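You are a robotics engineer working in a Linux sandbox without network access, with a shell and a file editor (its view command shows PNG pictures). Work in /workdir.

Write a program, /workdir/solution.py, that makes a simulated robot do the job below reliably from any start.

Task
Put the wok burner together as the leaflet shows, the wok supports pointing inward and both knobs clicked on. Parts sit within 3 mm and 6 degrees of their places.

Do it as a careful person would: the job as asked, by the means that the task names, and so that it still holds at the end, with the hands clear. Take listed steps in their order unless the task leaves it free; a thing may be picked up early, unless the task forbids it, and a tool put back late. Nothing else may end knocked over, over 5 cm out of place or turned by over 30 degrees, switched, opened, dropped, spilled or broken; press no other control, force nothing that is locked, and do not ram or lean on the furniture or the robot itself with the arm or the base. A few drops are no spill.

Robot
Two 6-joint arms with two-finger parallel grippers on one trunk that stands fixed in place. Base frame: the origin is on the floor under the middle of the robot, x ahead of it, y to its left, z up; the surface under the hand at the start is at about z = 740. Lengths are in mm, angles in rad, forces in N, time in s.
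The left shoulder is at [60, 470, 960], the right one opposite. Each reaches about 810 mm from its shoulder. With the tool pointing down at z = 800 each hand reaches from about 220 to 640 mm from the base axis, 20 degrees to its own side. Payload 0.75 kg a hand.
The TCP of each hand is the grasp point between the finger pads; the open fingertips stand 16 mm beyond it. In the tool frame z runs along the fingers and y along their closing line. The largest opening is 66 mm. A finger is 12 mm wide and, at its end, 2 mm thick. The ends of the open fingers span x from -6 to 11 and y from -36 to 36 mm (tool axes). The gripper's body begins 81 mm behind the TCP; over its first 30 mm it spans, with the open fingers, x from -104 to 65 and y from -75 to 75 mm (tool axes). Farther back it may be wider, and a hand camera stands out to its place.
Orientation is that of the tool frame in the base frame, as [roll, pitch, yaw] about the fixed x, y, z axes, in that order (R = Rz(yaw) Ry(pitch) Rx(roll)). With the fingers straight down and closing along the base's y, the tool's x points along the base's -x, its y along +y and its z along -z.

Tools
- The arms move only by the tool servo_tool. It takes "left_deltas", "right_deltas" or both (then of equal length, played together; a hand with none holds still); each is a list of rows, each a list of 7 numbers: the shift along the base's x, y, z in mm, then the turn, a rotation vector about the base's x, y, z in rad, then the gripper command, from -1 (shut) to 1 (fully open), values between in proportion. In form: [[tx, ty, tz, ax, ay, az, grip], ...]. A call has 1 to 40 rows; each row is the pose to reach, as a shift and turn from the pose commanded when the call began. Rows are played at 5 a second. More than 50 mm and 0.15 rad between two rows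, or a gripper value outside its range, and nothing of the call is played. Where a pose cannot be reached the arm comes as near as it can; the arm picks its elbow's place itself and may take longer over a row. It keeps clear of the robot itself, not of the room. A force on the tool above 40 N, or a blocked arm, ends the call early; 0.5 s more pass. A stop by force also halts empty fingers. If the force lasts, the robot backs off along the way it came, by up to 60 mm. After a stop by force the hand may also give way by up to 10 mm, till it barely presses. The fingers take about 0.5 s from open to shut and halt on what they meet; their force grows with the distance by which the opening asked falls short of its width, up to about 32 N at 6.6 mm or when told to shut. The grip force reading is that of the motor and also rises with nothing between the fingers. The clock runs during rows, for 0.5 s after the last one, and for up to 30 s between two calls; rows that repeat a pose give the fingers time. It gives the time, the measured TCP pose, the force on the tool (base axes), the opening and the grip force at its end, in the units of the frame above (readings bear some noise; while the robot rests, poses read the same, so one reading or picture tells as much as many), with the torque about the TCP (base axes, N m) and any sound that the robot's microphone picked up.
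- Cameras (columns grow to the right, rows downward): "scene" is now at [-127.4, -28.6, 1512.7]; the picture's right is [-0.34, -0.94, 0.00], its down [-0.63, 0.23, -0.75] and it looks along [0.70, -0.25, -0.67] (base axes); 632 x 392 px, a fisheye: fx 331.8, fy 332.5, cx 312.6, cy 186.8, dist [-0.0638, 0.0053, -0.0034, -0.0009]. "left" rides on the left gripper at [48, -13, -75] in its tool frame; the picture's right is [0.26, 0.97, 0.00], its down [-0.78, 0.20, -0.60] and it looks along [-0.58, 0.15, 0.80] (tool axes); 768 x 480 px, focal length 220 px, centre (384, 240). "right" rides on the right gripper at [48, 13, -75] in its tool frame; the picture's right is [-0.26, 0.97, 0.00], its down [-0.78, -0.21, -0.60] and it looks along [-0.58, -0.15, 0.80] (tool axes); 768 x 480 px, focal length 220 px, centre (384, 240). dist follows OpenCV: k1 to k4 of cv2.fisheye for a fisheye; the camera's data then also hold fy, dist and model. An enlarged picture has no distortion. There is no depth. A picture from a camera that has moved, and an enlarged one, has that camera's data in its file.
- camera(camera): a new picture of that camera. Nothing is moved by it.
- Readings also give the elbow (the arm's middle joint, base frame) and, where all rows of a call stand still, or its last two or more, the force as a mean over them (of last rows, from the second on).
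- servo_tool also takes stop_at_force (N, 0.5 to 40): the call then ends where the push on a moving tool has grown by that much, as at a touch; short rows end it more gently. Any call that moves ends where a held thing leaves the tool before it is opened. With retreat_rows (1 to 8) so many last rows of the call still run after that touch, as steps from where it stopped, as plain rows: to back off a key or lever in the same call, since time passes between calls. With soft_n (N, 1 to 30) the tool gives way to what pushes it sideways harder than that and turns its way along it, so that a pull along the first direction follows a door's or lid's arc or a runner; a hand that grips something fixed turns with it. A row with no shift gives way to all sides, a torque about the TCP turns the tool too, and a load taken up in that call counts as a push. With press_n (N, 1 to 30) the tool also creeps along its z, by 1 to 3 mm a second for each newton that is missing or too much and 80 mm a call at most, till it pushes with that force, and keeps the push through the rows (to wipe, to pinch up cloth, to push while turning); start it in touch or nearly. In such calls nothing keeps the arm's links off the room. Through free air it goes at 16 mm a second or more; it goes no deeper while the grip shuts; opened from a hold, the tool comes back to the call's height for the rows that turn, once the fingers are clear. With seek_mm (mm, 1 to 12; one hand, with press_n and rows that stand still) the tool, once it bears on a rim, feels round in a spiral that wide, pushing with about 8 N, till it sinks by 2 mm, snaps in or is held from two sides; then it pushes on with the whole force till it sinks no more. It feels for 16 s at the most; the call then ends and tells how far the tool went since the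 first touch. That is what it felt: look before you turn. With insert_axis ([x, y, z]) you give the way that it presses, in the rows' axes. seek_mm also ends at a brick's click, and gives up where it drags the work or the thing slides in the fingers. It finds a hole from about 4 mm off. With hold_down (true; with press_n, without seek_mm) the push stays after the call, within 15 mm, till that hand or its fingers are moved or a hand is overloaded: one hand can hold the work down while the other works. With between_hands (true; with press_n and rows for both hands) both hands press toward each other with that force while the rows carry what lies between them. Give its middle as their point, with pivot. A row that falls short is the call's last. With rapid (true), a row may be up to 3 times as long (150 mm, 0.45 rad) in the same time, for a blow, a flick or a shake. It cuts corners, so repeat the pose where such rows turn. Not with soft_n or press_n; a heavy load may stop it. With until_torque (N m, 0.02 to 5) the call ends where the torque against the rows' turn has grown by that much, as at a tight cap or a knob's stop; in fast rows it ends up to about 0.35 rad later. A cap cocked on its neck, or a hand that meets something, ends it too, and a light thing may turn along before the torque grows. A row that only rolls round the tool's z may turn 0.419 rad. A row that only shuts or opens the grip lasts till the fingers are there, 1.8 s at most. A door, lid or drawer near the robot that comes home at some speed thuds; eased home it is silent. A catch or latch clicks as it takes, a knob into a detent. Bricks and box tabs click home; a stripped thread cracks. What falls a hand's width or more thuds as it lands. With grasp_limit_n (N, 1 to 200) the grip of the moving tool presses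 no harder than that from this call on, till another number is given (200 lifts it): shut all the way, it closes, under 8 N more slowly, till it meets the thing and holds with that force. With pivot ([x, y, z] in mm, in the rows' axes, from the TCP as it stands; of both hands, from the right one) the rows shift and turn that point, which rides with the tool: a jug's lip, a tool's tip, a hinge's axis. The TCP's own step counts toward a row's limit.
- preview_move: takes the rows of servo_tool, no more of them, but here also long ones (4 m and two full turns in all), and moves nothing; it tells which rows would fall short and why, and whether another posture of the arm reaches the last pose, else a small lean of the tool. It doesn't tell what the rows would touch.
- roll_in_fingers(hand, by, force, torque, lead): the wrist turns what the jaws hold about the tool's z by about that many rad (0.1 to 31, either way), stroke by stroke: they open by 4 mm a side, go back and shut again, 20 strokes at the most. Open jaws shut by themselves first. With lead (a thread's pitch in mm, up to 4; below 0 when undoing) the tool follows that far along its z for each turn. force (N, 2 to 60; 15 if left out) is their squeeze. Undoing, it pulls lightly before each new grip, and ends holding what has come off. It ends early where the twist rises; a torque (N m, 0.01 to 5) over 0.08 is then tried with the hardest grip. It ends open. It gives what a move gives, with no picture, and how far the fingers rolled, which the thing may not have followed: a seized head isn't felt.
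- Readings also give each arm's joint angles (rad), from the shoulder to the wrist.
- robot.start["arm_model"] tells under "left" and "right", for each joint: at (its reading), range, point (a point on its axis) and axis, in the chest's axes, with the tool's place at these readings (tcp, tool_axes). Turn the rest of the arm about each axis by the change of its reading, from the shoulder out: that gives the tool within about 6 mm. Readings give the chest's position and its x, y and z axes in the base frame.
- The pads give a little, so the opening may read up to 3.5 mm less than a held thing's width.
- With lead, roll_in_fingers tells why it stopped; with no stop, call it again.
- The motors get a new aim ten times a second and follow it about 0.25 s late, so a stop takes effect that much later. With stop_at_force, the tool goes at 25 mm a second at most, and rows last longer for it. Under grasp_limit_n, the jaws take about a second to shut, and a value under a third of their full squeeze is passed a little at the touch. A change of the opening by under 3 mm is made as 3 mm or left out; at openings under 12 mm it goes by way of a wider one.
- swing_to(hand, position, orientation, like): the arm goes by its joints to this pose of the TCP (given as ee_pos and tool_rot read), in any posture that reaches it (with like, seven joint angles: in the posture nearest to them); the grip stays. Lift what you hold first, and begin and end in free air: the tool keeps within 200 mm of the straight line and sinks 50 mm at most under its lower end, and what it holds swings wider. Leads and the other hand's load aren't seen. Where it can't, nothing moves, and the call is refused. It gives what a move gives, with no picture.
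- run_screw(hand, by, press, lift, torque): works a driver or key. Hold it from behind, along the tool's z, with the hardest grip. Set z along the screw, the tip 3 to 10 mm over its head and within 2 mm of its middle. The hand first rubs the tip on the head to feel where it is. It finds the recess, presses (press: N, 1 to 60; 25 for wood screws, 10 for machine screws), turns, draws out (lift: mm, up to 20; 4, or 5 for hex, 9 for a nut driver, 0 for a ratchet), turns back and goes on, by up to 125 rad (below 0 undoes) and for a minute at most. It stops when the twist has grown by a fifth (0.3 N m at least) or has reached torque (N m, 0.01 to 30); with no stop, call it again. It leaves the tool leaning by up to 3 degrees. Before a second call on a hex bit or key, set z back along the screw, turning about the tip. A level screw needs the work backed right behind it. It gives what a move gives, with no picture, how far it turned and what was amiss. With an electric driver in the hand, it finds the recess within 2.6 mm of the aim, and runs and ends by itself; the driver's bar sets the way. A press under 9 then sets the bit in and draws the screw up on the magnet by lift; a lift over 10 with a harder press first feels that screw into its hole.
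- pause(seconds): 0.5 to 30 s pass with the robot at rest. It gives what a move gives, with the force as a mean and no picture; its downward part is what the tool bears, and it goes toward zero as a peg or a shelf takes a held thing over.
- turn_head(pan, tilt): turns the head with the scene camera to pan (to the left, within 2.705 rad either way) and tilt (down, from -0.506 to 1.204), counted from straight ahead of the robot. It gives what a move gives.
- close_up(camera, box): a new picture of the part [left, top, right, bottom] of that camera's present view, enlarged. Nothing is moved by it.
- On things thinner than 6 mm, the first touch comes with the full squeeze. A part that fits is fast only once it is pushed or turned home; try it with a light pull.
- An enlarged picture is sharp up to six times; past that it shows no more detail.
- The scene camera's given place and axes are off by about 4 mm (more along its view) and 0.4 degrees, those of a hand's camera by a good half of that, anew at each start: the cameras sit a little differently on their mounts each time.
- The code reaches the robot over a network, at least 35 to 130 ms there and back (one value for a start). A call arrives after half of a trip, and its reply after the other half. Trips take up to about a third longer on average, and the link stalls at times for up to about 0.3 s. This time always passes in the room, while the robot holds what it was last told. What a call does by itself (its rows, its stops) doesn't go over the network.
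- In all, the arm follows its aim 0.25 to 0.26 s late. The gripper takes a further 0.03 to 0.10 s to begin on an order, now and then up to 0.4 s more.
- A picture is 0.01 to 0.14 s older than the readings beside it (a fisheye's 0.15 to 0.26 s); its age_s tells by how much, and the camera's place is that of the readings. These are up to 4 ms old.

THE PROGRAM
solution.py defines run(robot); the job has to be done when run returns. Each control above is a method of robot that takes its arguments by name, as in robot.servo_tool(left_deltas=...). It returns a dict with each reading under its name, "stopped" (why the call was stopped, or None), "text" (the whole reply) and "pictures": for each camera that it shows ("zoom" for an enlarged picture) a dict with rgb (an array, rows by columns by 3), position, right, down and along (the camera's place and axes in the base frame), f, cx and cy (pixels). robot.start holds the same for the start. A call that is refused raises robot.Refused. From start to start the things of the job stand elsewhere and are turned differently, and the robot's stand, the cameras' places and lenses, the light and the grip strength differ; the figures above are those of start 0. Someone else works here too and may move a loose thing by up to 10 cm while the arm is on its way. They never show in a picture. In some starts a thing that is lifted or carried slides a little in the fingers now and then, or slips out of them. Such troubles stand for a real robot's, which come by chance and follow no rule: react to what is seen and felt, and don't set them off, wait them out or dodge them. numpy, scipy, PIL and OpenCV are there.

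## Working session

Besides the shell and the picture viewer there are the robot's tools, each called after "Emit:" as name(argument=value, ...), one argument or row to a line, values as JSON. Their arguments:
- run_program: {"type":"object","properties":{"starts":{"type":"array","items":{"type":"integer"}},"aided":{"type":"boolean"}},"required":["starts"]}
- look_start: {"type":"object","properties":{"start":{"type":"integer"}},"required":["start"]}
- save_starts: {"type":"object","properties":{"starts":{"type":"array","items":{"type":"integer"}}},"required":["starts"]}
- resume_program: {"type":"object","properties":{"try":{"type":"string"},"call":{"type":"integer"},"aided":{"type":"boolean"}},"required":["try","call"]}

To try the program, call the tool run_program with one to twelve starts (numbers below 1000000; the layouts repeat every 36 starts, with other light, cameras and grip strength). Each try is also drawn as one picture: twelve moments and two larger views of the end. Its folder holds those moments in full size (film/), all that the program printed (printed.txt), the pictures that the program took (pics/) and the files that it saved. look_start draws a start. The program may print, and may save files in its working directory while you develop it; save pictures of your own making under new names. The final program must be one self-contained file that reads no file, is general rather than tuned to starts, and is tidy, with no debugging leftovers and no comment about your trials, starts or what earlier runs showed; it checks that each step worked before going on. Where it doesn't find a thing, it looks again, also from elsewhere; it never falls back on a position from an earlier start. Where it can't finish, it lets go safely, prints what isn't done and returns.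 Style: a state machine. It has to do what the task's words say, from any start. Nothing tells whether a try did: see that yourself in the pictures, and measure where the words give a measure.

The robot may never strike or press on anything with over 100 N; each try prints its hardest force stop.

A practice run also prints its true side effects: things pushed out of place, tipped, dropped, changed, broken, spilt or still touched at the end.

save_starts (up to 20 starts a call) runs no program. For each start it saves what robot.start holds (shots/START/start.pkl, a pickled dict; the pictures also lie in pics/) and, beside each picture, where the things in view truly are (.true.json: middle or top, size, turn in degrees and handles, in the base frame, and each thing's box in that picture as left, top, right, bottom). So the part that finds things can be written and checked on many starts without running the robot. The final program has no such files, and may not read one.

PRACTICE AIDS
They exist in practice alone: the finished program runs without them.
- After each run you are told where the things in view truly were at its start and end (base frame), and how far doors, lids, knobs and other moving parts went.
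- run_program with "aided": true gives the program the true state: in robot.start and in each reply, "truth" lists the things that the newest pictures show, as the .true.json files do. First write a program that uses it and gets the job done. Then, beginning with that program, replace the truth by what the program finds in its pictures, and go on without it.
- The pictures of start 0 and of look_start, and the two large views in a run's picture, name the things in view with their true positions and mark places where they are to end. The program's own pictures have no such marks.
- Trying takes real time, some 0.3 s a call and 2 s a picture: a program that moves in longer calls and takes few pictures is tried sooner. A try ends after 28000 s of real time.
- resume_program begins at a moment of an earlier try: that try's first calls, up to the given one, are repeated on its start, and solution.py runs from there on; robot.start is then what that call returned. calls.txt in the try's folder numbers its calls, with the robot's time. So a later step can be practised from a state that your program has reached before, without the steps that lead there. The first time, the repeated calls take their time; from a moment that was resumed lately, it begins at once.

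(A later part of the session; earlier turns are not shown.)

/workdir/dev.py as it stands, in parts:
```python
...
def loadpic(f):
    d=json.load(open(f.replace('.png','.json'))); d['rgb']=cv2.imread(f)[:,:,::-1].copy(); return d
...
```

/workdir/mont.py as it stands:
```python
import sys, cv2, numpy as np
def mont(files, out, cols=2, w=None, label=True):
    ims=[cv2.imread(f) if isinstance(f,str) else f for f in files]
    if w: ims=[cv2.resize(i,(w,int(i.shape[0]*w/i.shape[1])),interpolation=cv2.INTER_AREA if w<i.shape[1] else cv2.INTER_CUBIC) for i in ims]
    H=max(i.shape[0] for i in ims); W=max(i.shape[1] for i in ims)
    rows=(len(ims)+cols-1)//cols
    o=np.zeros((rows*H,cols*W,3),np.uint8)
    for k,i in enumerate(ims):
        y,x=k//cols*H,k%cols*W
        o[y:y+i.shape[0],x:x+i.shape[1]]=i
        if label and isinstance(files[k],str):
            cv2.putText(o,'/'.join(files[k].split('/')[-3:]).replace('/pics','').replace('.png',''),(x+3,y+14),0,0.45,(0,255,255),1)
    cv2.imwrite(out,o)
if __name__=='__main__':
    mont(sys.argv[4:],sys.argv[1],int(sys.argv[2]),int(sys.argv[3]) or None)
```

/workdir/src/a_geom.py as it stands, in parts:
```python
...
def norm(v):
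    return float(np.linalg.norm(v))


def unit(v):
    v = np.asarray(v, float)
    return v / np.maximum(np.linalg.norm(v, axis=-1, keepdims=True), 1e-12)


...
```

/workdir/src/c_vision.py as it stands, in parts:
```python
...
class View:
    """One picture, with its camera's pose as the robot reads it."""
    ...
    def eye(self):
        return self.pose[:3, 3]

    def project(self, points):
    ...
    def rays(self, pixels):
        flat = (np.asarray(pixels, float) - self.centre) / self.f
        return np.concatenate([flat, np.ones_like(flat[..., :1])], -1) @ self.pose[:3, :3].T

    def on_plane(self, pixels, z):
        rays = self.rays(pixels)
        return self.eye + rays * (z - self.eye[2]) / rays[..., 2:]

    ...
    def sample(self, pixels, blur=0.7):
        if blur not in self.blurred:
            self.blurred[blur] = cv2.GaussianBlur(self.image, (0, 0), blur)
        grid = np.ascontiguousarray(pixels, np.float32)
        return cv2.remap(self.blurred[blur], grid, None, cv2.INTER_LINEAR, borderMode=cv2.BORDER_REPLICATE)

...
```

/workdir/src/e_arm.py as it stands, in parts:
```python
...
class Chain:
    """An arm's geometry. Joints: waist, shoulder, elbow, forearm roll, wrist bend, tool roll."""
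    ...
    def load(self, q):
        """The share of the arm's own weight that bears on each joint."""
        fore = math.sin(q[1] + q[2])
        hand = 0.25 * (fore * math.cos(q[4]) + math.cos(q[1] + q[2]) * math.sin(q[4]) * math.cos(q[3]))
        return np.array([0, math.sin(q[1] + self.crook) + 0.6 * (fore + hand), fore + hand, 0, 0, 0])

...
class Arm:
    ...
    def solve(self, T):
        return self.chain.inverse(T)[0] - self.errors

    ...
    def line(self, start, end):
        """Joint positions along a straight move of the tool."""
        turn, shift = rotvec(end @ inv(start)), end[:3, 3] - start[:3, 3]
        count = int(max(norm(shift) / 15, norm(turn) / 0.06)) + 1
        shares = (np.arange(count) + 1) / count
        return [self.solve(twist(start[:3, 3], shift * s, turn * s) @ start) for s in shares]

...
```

View /workdir/v/m.png

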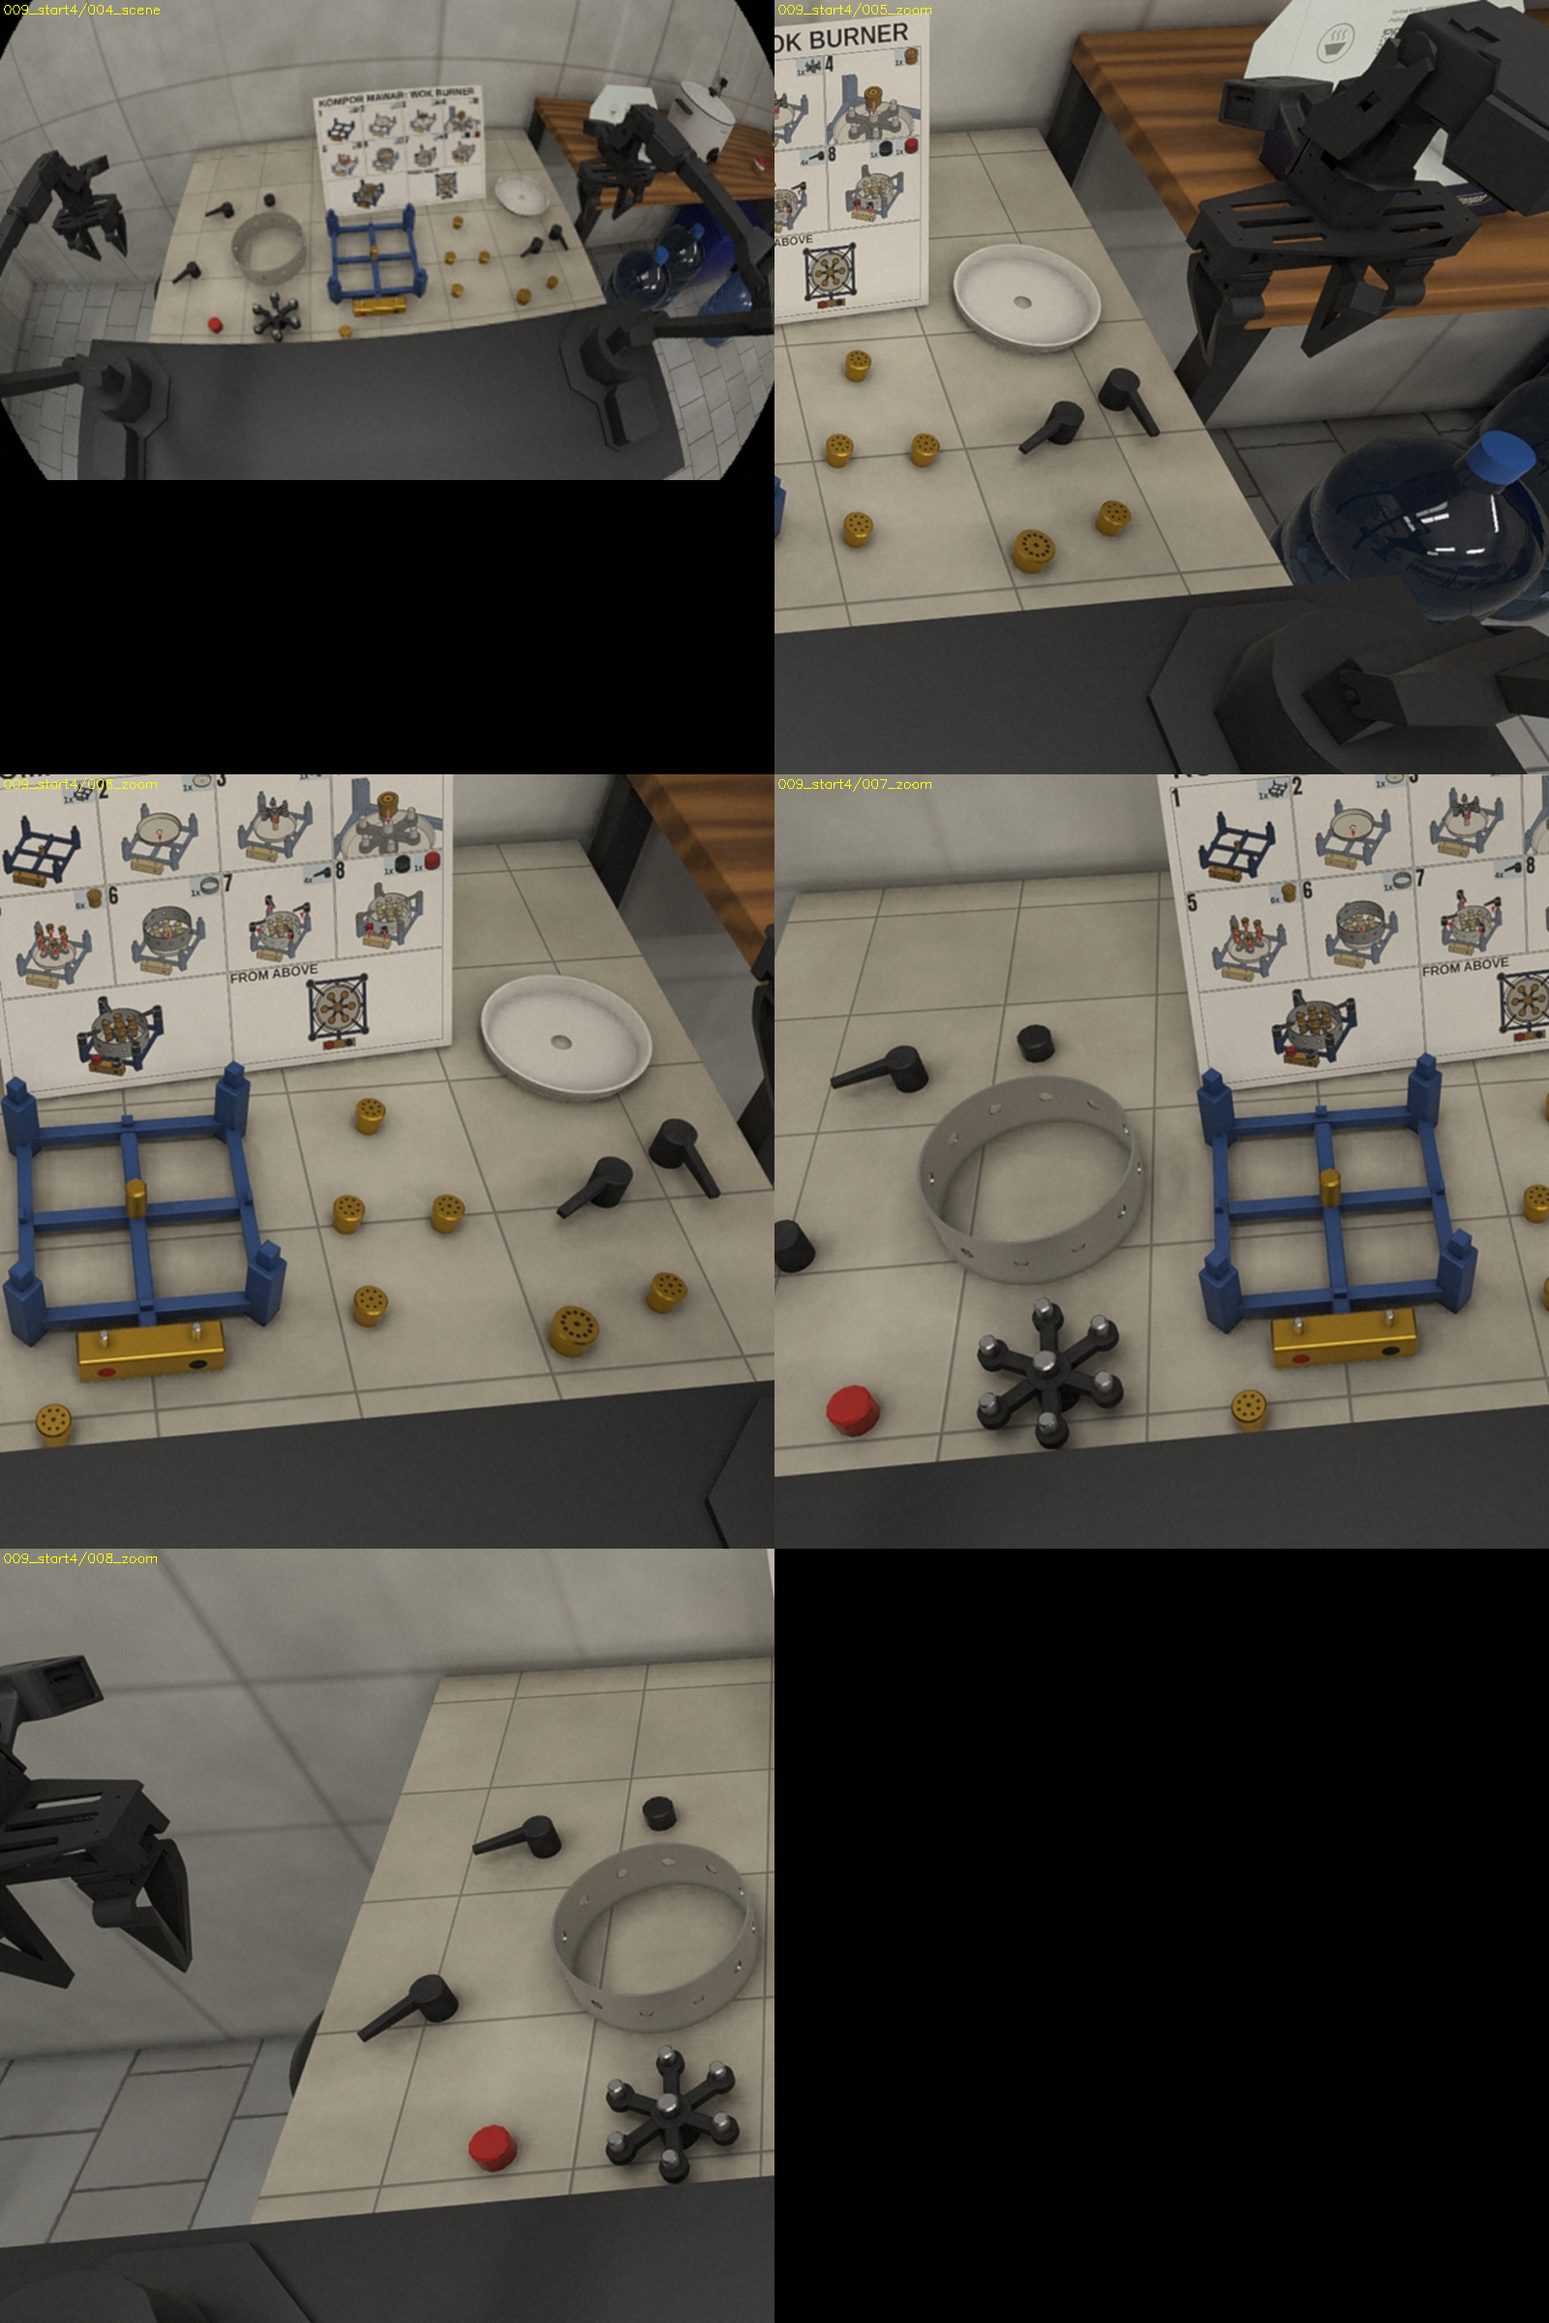

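View /workdir/v/m.png

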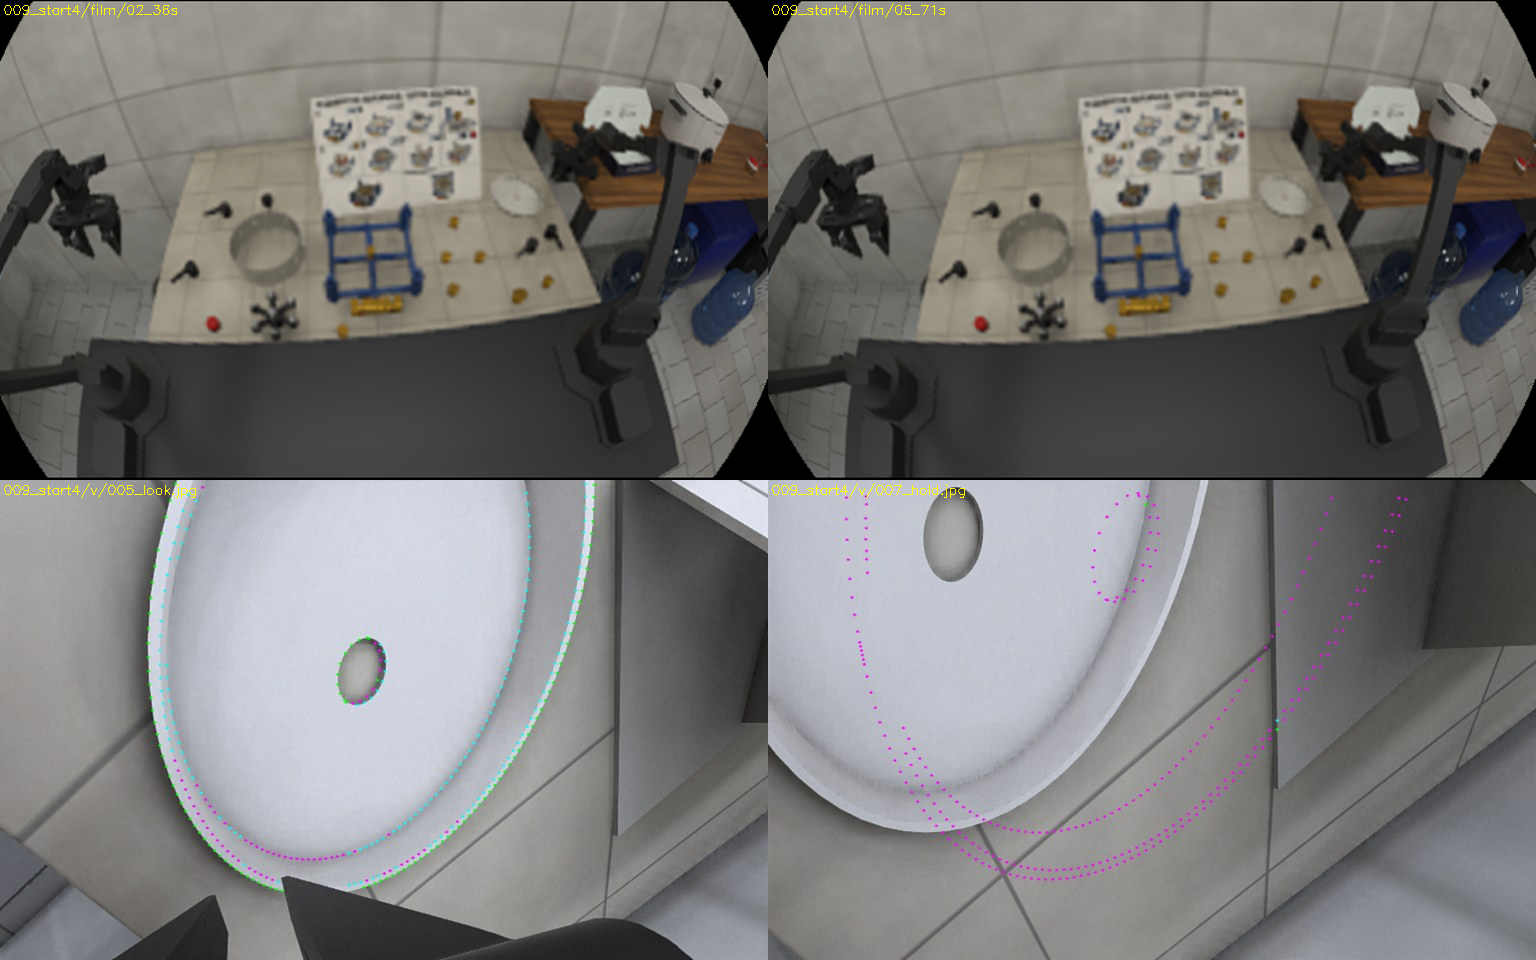

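```bash
cd /workdir; cat > t6.py <<'E'
from dev import *
F={0:(456,-95),1:(406,-145),2:(406,-145),3:(506,-45),4:(406,-45),5:(406,-95),6:(456,-95),7:(456,-95),8:(456,5),9:(506,5),10:(456,-95),11:(506,-45),12:(456,5),13:(506,-95),14:(406,-45),15:(456,-145),16:(506,-95),17:(406,-145),18:(406,-145),19:(406,-45)}
ims=[]
for st in (0,1,3,4,5,8,9,13,15,16,17,19):
    p=loadpic(f'shots/{st}/pics/000_scene.png'); v=View(p,(255,255,255))
    xs=np.arange(1200,100,-4.); ys=np.arange(800,-1100,-4.)
    P=np.array([[(x,y,740) for y in ys] for x in xs])
    im=(v.sample(v.project(P),0.3)*255).astype(np.uint8)[:,:,::-1].copy()
    for y in range(-1000,800,100): cv2.line(im,(int((800-y)/4),0),(int((800-y)/4),6 if y%500 else 14),(0,255,255))
    for x in range(200,1200,100): cv2.line(im,(0,int((1200-x)/4)),(6 if x%500 else 14,int((1200-x)/4)),(0,255,255))
    cv2.putText(im,f'{st} {F[st]}',(20,30),0,0.6,(0,0,255),2); ims.append(im)
cv2.imwrite('v/m.png',np.vstack([np.hstack(ims[i:i+3]) for i in range(0,12,3)]))
E
python3 t6.py
```

```text
(no output)
```

View /workdir/v/m.png

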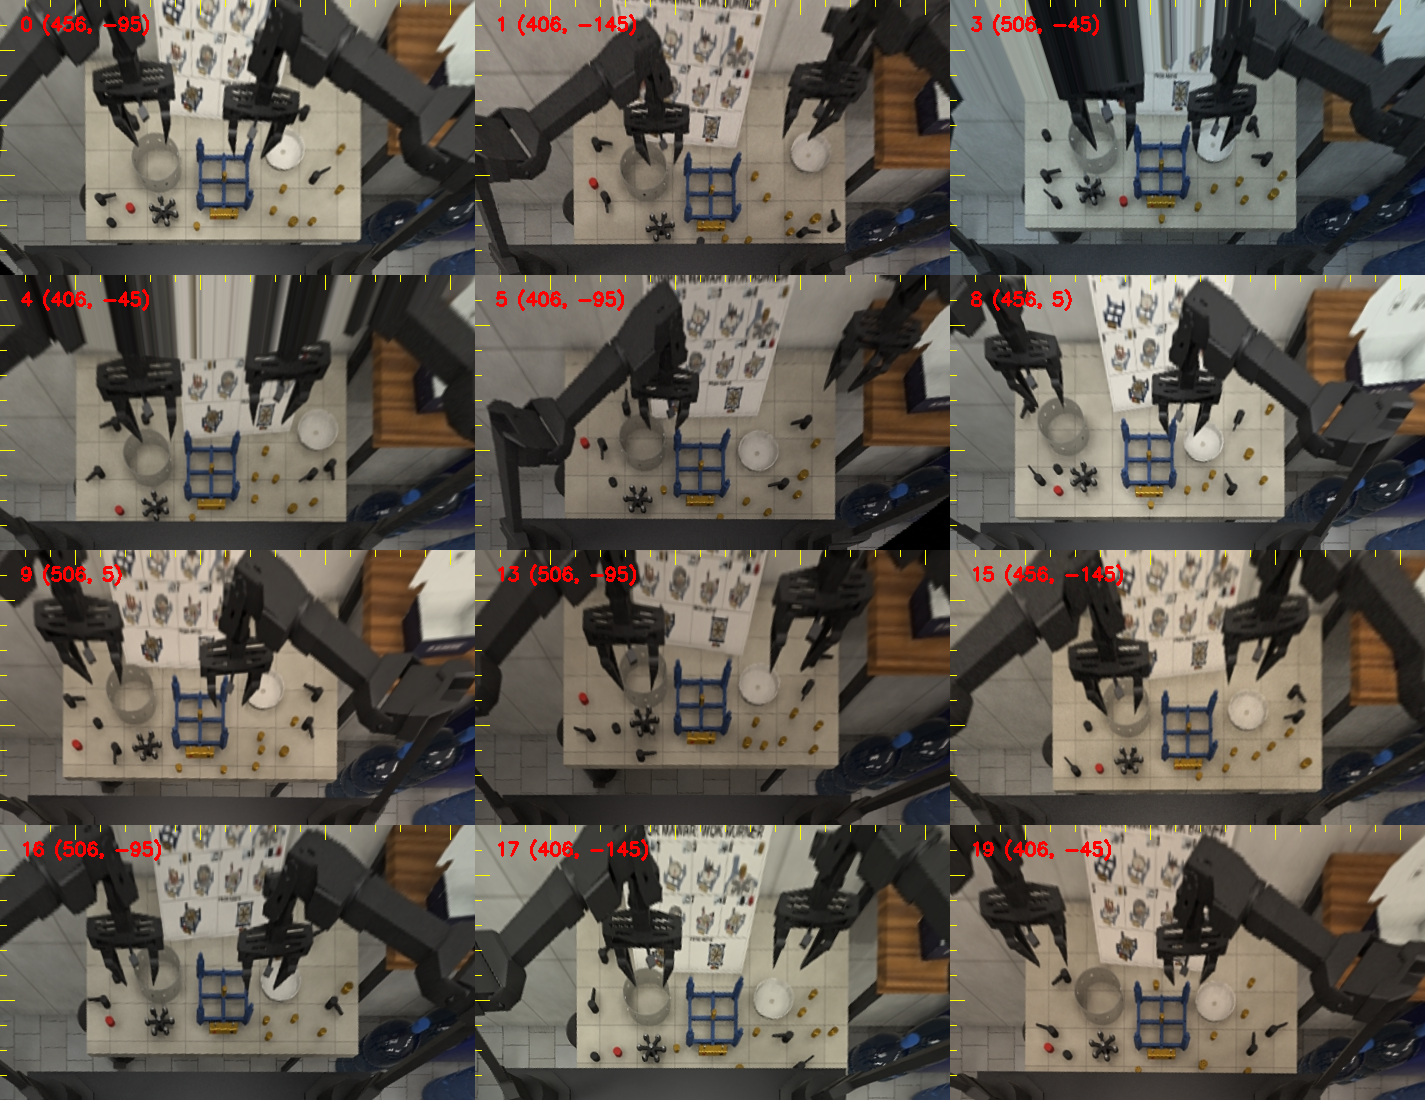

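```bash
cd /workdir; cat > t6.py <<'E'
from dev import *
ims=[]
for f in ('009_start4/pics/005_zoom','009_start8/pics/005_zoom','009_start4/pics/006_zoom','009_start8/pics/006_zoom'):
    p=loadpic(f'runs/{f}.png'); print(f,p['position'],p['rgb'].shape)
    im=p['rgb'][:,:,::-1].copy()
    for k in range(0,im.shape[1],50): cv2.line(im,(k,0),(k,8),(0,255,255)); cv2.line(im,(0,k),(8,k),(0,255,255))
    ims.append(im)
cv2.imwrite('v/m.png',np.vstack([np.hstack(ims[i:i+2]) for i in range(0,4,2)]))
E
python3 t6.py
```

```text
009_start4/pics/005_zoom [-129.9, -7.8, 1500.8] (632, 632, 3)
009_start8/pics/005_zoom [-129.9, -7.6, 1500.8] (632, 632, 3)
009_start4/pics/006_zoom [-129.9, -7.8, 1500.8] (632, 632, 3)
009_start8/pics/006_zoom [-129.9, -7.6, 1500.8] (632, 632, 3)
```

View /workdir/v/m.png

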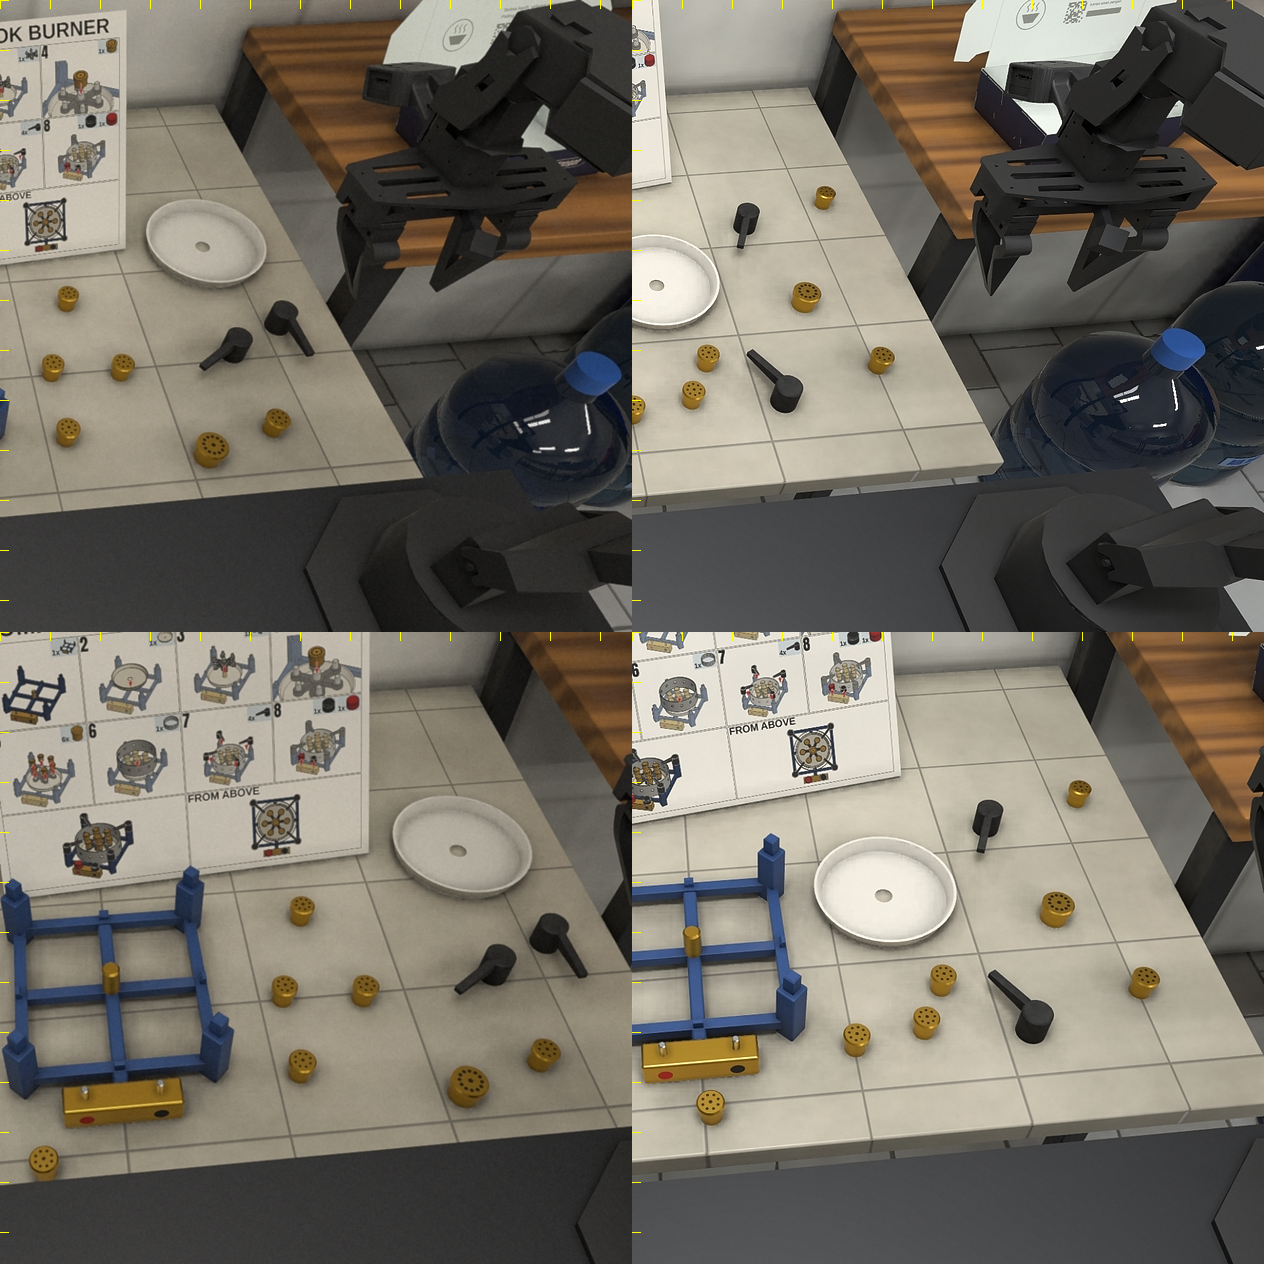

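```bash
cd /workdir; cat > t6.py <<'E'
from dev import *
v8=View(loadpic('runs/009_start8/pics/005_zoom.png'),(1,1,1)); v4=View(loadpic('runs/009_start4/pics/005_zoom.png'),(1,1,1))
F8=np.array([456.5,5,740]); F4=np.array([406.5,-45,740])
print('work corner far',v8.on_plane(np.array([177.,88]),740)-F8, v4.on_plane(np.array([217.,104]),740)-F4,'near',v8.on_plane(np.array([370.,462]),740)-F8)
for z in (800,830,860,890,920):
    print(z,'far',v8.on_plane(np.array([205.,14]),z)-F8, v4.on_plane(np.array([247.,31]),z)-F4,'near',v8.on_plane(np.array([318.,222]),z)-F8)
E
python3 t6.py; python3 mont.py v/m.png 2 768 runs/009_start4/pics/022_right.png runs/009_start4/pics/018_right.png shots/13/pics/000_right.png shots/1/pics/000_right.png
```

```text
work corner far [ 463.99 -540.35    0.  ] [ 466.19 -541.67    0.  ] near [-221.04 -538.51    0.  ]
800 far [ 580.31 -609.39   60.  ] [ 573.6  -611.82   60.  ] near [  83.41 -588.72   60.  ]
830 far [ 530.37 -583.84   90.  ] [ 526.08 -584.04   90.  ] near [  54.73 -564.06   90.  ]
860 far [ 480.42 -558.29  120.  ] [ 478.56 -556.25  120.  ] near [  26.06 -539.4   120.  ]
890 far [ 430.48 -532.74  150.  ] [ 431.05 -528.47  150.  ] near [  -2.61 -514.74  150.  ]
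920 far [ 380.53 -507.2   180.  ] [ 383.53 -500.69  180.  ] near [ -31.29 -490.07  180.  ]
```

View /workdir/v/m.png

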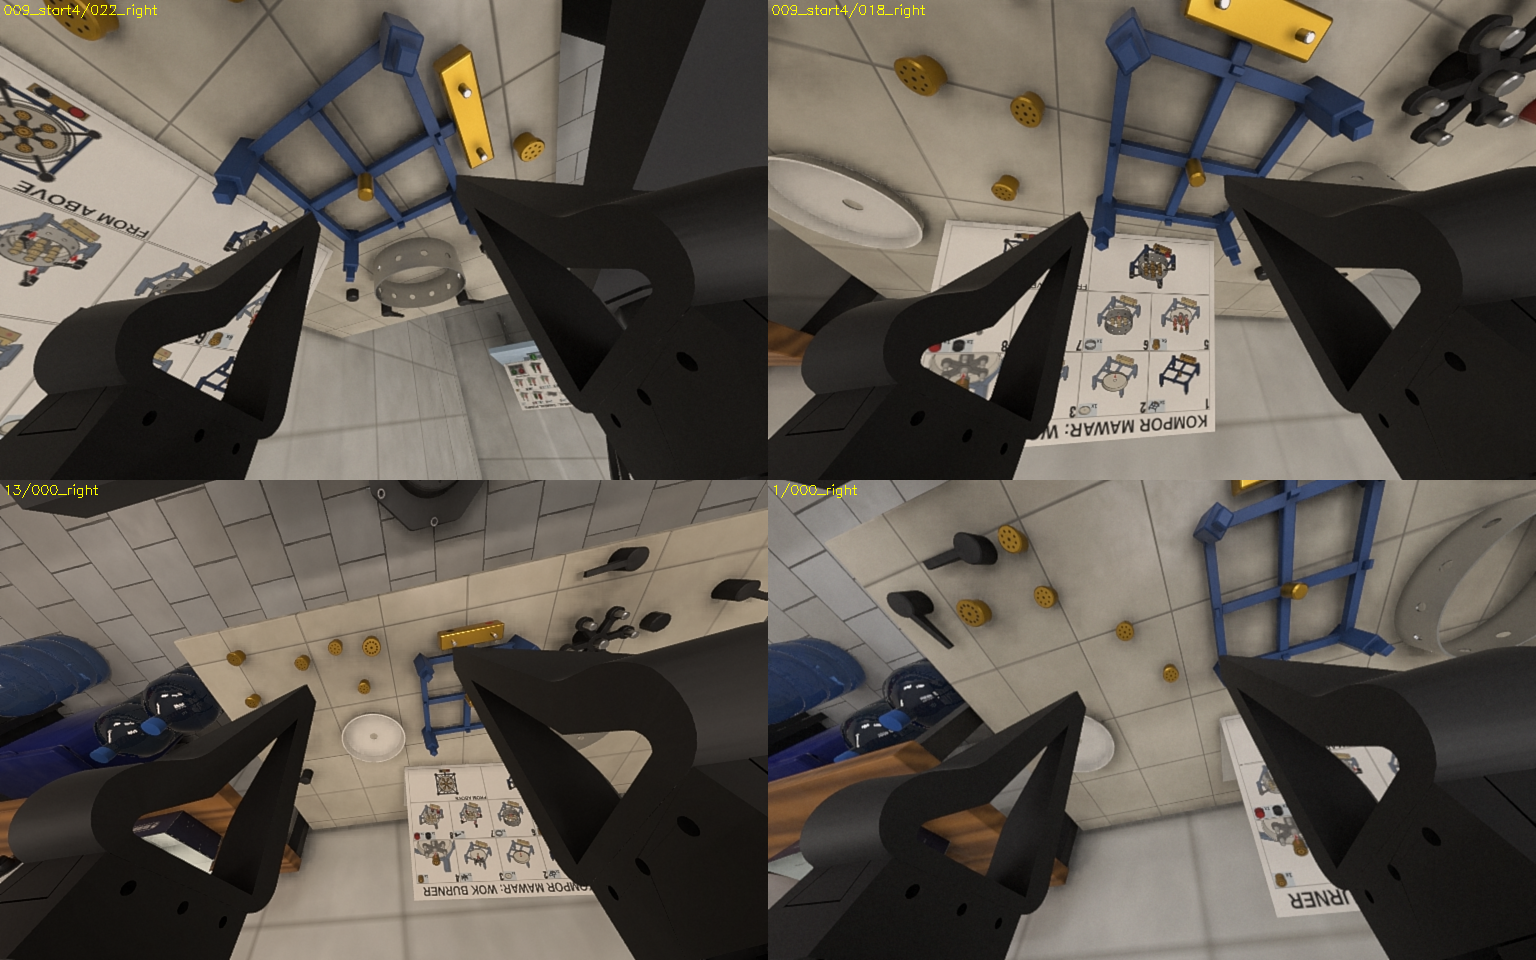

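```bash
cd /workdir; cat > t6.py <<'E'
from dev import *
def ray(f,F,px):
    v=View(loadpic(f),(1,1,1)); return v.eye-F, unit(v.rays(np.array(px,float)))
def tri(rs):
    A=sum(np.eye(3)-np.outer(d,d) for o,d in rs); b=sum((np.eye(3)-np.outer(d,d))@o for o,d in rs); p=np.linalg.solve(A,b)
    return p,[round(norm(np.cross(p-o,d))) for o,d in rs]
F8=np.array([456.5,5,740]); F4=np.array([406.5,-45,740]); F1=np.array([406.5,-145,740]); F13=np.array([506.5,-95,740])
print('far',tri([ray('runs/009_start8/pics/005_zoom.png',F8,(205,14)),ray('runs/009_start4/pics/005_zoom.png',F4,(247,31)),ray('shots/1/pics/000_right.png',F1,(300,405)),ray('shots/13/pics/000_right.png',F13,(299,391))]))
print('near',tri([ray('runs/009_start8/pics/005_zoom.png',F8,(318,222)),ray('shots/1/pics/000_right.png',F1,(146,262))]))
print('work',tri([ray('runs/009_start8/pics/005_zoom.png',F8,(177,88)),ray('shots/1/pics/000_right.png',F1,(314,349)),ray('shots/13/pics/000_right.png',F13,(314,349))]))
v=View(loadpic('runs/009_start4/pics/008_zoom.png'),(1,1,1)); s=632/784
print('left far',v.on_plane(np.array([447*s,(1698-1568)*s]),740)-F4,'left near',v.on_plane(np.array([255*s,(2250-1568)*s]),740)-F4)
v=View(loadpic('runs/009_start8/pics/006_zoom.png'),(1,1,1))
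for z in (740,760,780,800,820): print('platform edge',z,v.on_plane(np.array([[0.,550],[631,490]]),z))
E
python3 t6.py; python3 - <<'E'
import pickle
s=pickle.load(open('/workdir/shots/4/start.pkl','rb')); print(s.keys()); print(s['text'][:1500])
E
```

```text
far (array([ 340.85, -474.41,  209.26]), [11, 2, 35, 24])
near (array([  39.24, -549.49,  115.46]), [7, 7])
work (array([ 324.25, -458.34,  113.59]), [13, 29, 20])
left far [470.24 540.32   0.  ] left near [-190.99  540.8     0.  ]
platform edge 740 [[ 215.3    70.65  740.  ]
 [ 216.72 -503.85  740.  ]]
platform edge 760 [[ 206.23   68.6   760.  ]
 [ 207.61 -490.8   760.  ]]
platform edge 780 [[ 197.15   66.54  780.  ]
 [ 198.5  -477.76  780.  ]]
platform edge 800 [[ 188.08   64.48  800.  ]
 [ 189.39 -464.71  800.  ]]
platform edge 820 [[ 179.     62.42  820.  ]
 [ 180.27 -451.67  820.  ]]
dict_keys(['stopped', 'text', 't', 'left_ee_pos', 'left_tool_rot', 'left_force', 'left_torque', 'left_finger_gap', 'left_finger_force', 'left_joint angles', 'left_elbow', 'right_ee_pos', 'right_tool_rot', 'right_force', 'right_torque', 'right_finger_gap', 'right_finger_force', 'right_joint angles', 'right_elbow', 'chest position', 'chest axes', 'head pan, tilt', 'pictures', 'arm_model'])
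t: 0.0
left_ee_pos: [271.1, 103.3, 1060.0]
left_tool_rot: [3.133, -0.005, 3.14]
left_force: [-0.7, 0.5, -1.1]
left_torque: [0.05, 0.0, 0.01]
left_finger_gap: 65.9
left_finger_force: 0.0
left_joint angles: [1.049, 0.229, 0.0, 1.271, 0.0, 1.653, 1.047]
left_elbow: [122.8, 360.9, 1239.1]
right_ee_pos: [315.1, -162.0, 1052.9]
right_tool_rot: [-3.133, -0.007, -3.14]
right_force: [0.1, 0.1, -0.3]
right_torque: [0.04, -0.02, 0.0]
right_finger_gap: 65.9
right_finger_force: 0.0
right_joint angles: [0.88, 0.145, 0.0, 1.412, 0.0, 1.597, 0.876]
right_elbow: [125.1, -391.0, 1248.0]
chest position: [-0.1, -0.1, 960.1]
chest axes: [[1.0, -0.0002, 0.0], [0.0002, 1.0, 0.0], [0.0, 0.0, 1.0]]
head pan, tilt: [0.005, 1.201]
```

```bash
cd /workdir; cat > t6.py <<'E'
from dev import *
v8=View(loadpic('runs/009_start8/pics/005_zoom.png'),(1,1,1)); F8=np.array([456.5,5,740])
print(v8.on_plane(np.array([[343.,112],[378,152],[550,140]]),860)-F8, v8.on_plane(np.array([[323.,60],[345,68]]),920)-F8, v8.on_plane(np.array([[323.,60],[335,0]]),980)-F8)
s=pickle.load(open('/workdir/shots/4/start.pkl','rb')); c=Chain(s,'left'); print(c.upper,c.fore,c.hand,c.limits)
E
python3 t6.py; cat t5.py
```

```text
[[ 224.12 -660.27  120.  ]
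 [ 140.3  -667.86  120.  ]
 [ 141.63 -898.56  120.  ]] [[ 256.68 -622.36  180.  ]
 [ 236.59 -642.75  180.  ]] [[ 169.58 -559.37  240.  ]
 [ 296.98 -631.29  240.  ]]
305.86719340262687 300.0898698723434 199.71361996619063 [[-3.05  3.05]
 [-1.82  1.22]
 [ 0.03  3.11]
 [-3.05  3.05]
 [-1.83  2.2 ]
 [-3.05  3.05]]
from dev import *
FR={0:(456,-95),1:(406,-145),2:(406,-145),3:(506,-45),4:(406,-45),5:(406,-95),6:(456,-95),7:(456,-95),8:(456,5),9:(506,5),10:(456,-95),11:(506,-45),12:(456,5),13:(506,-95),14:(406,-45),15:(456,-145),16:(506,-95),17:(406,-145),18:(406,-145),19:(406,-45)}
class R: pass
for st in range(20):
    r=R(); r.start=pickle.load(open(f'shots/{st}/start.pkl','rb')); arms=[Arm(r,s) for s in SIDES]; t0=time.time()
    tr=truths(st); parts=[truething(t) for t in tr if t['name'] in NAMES]; F=upright(*FR[st],740)
    for t in tr:
        if 'frame' in t['name']: F=upright(t['centre'][0]+16.5,t['centre'][1],740)
    fixed=[Thing(FRAME,F),Thing(LEAFLET,F@upright(260,0,0))]
    H=F@upright(0,0,28,math.pi/2)
    seats={PAN:[F@upright(0,0,25)],HEAD:[H],LARGE_CAP:[H@upright(0,0,38)],SMALL_CAP:[H@upright(0,0,38,k*math.pi/3)@pose((46,0,0)) for k in range(6)],RING:[F@upright(0,0,25)],
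      SUPPORT:[F@upright(0,0,71.3,(k+.5)*math.pi/2)@pose((127.3,0,0)) for k in range(4)],RED_KNOB:[F@upright(-124,34,33)],BLACK_KNOB:[F@upright(-124,-34,33)]}
    line=[]
    for kind in STEPS:
        while True:
            opts=[]
            for p in parts:
                if p.kind is kind and p.seat is None:
                    rel=Relief(fixed+[q for q in parts if q is not p])
                    for a in arms:
                        tk=taking_costs(a,kind,p.pose,rel)
                        for i,S in enumerate(seats[kind]):
                            if any(q.kind is kind and q.seat==i for q in parts): continue
                            c=tk+putting_costs(a,kind,S,rel); j=np.unravel_index(c.argmin(),c.shape); opts.append((c.min(),p,a,i,j,tk.min()))
            if not opts: break
            c,p,a,i,j,tk=min(opts,key=lambda o:o[0])
            line.append('%s%s%.0f:%.1f'%(kind.name.split()[-1][0].upper() if kind not in(LARGE_CAP,) else 'L',a.side[0],math.degrees(LEANS[j[0]%len(LEANS)]),c)+('(%.1f)'%min(o[5] for o in opts if o[1] is p) if c>99 else ''))
            p.pose,p.seat=seats[kind][i],i
    print(st,F[:2,3].round(),' '.join(line),'%.0fs'%(time.time()-t0),flush=True)
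```

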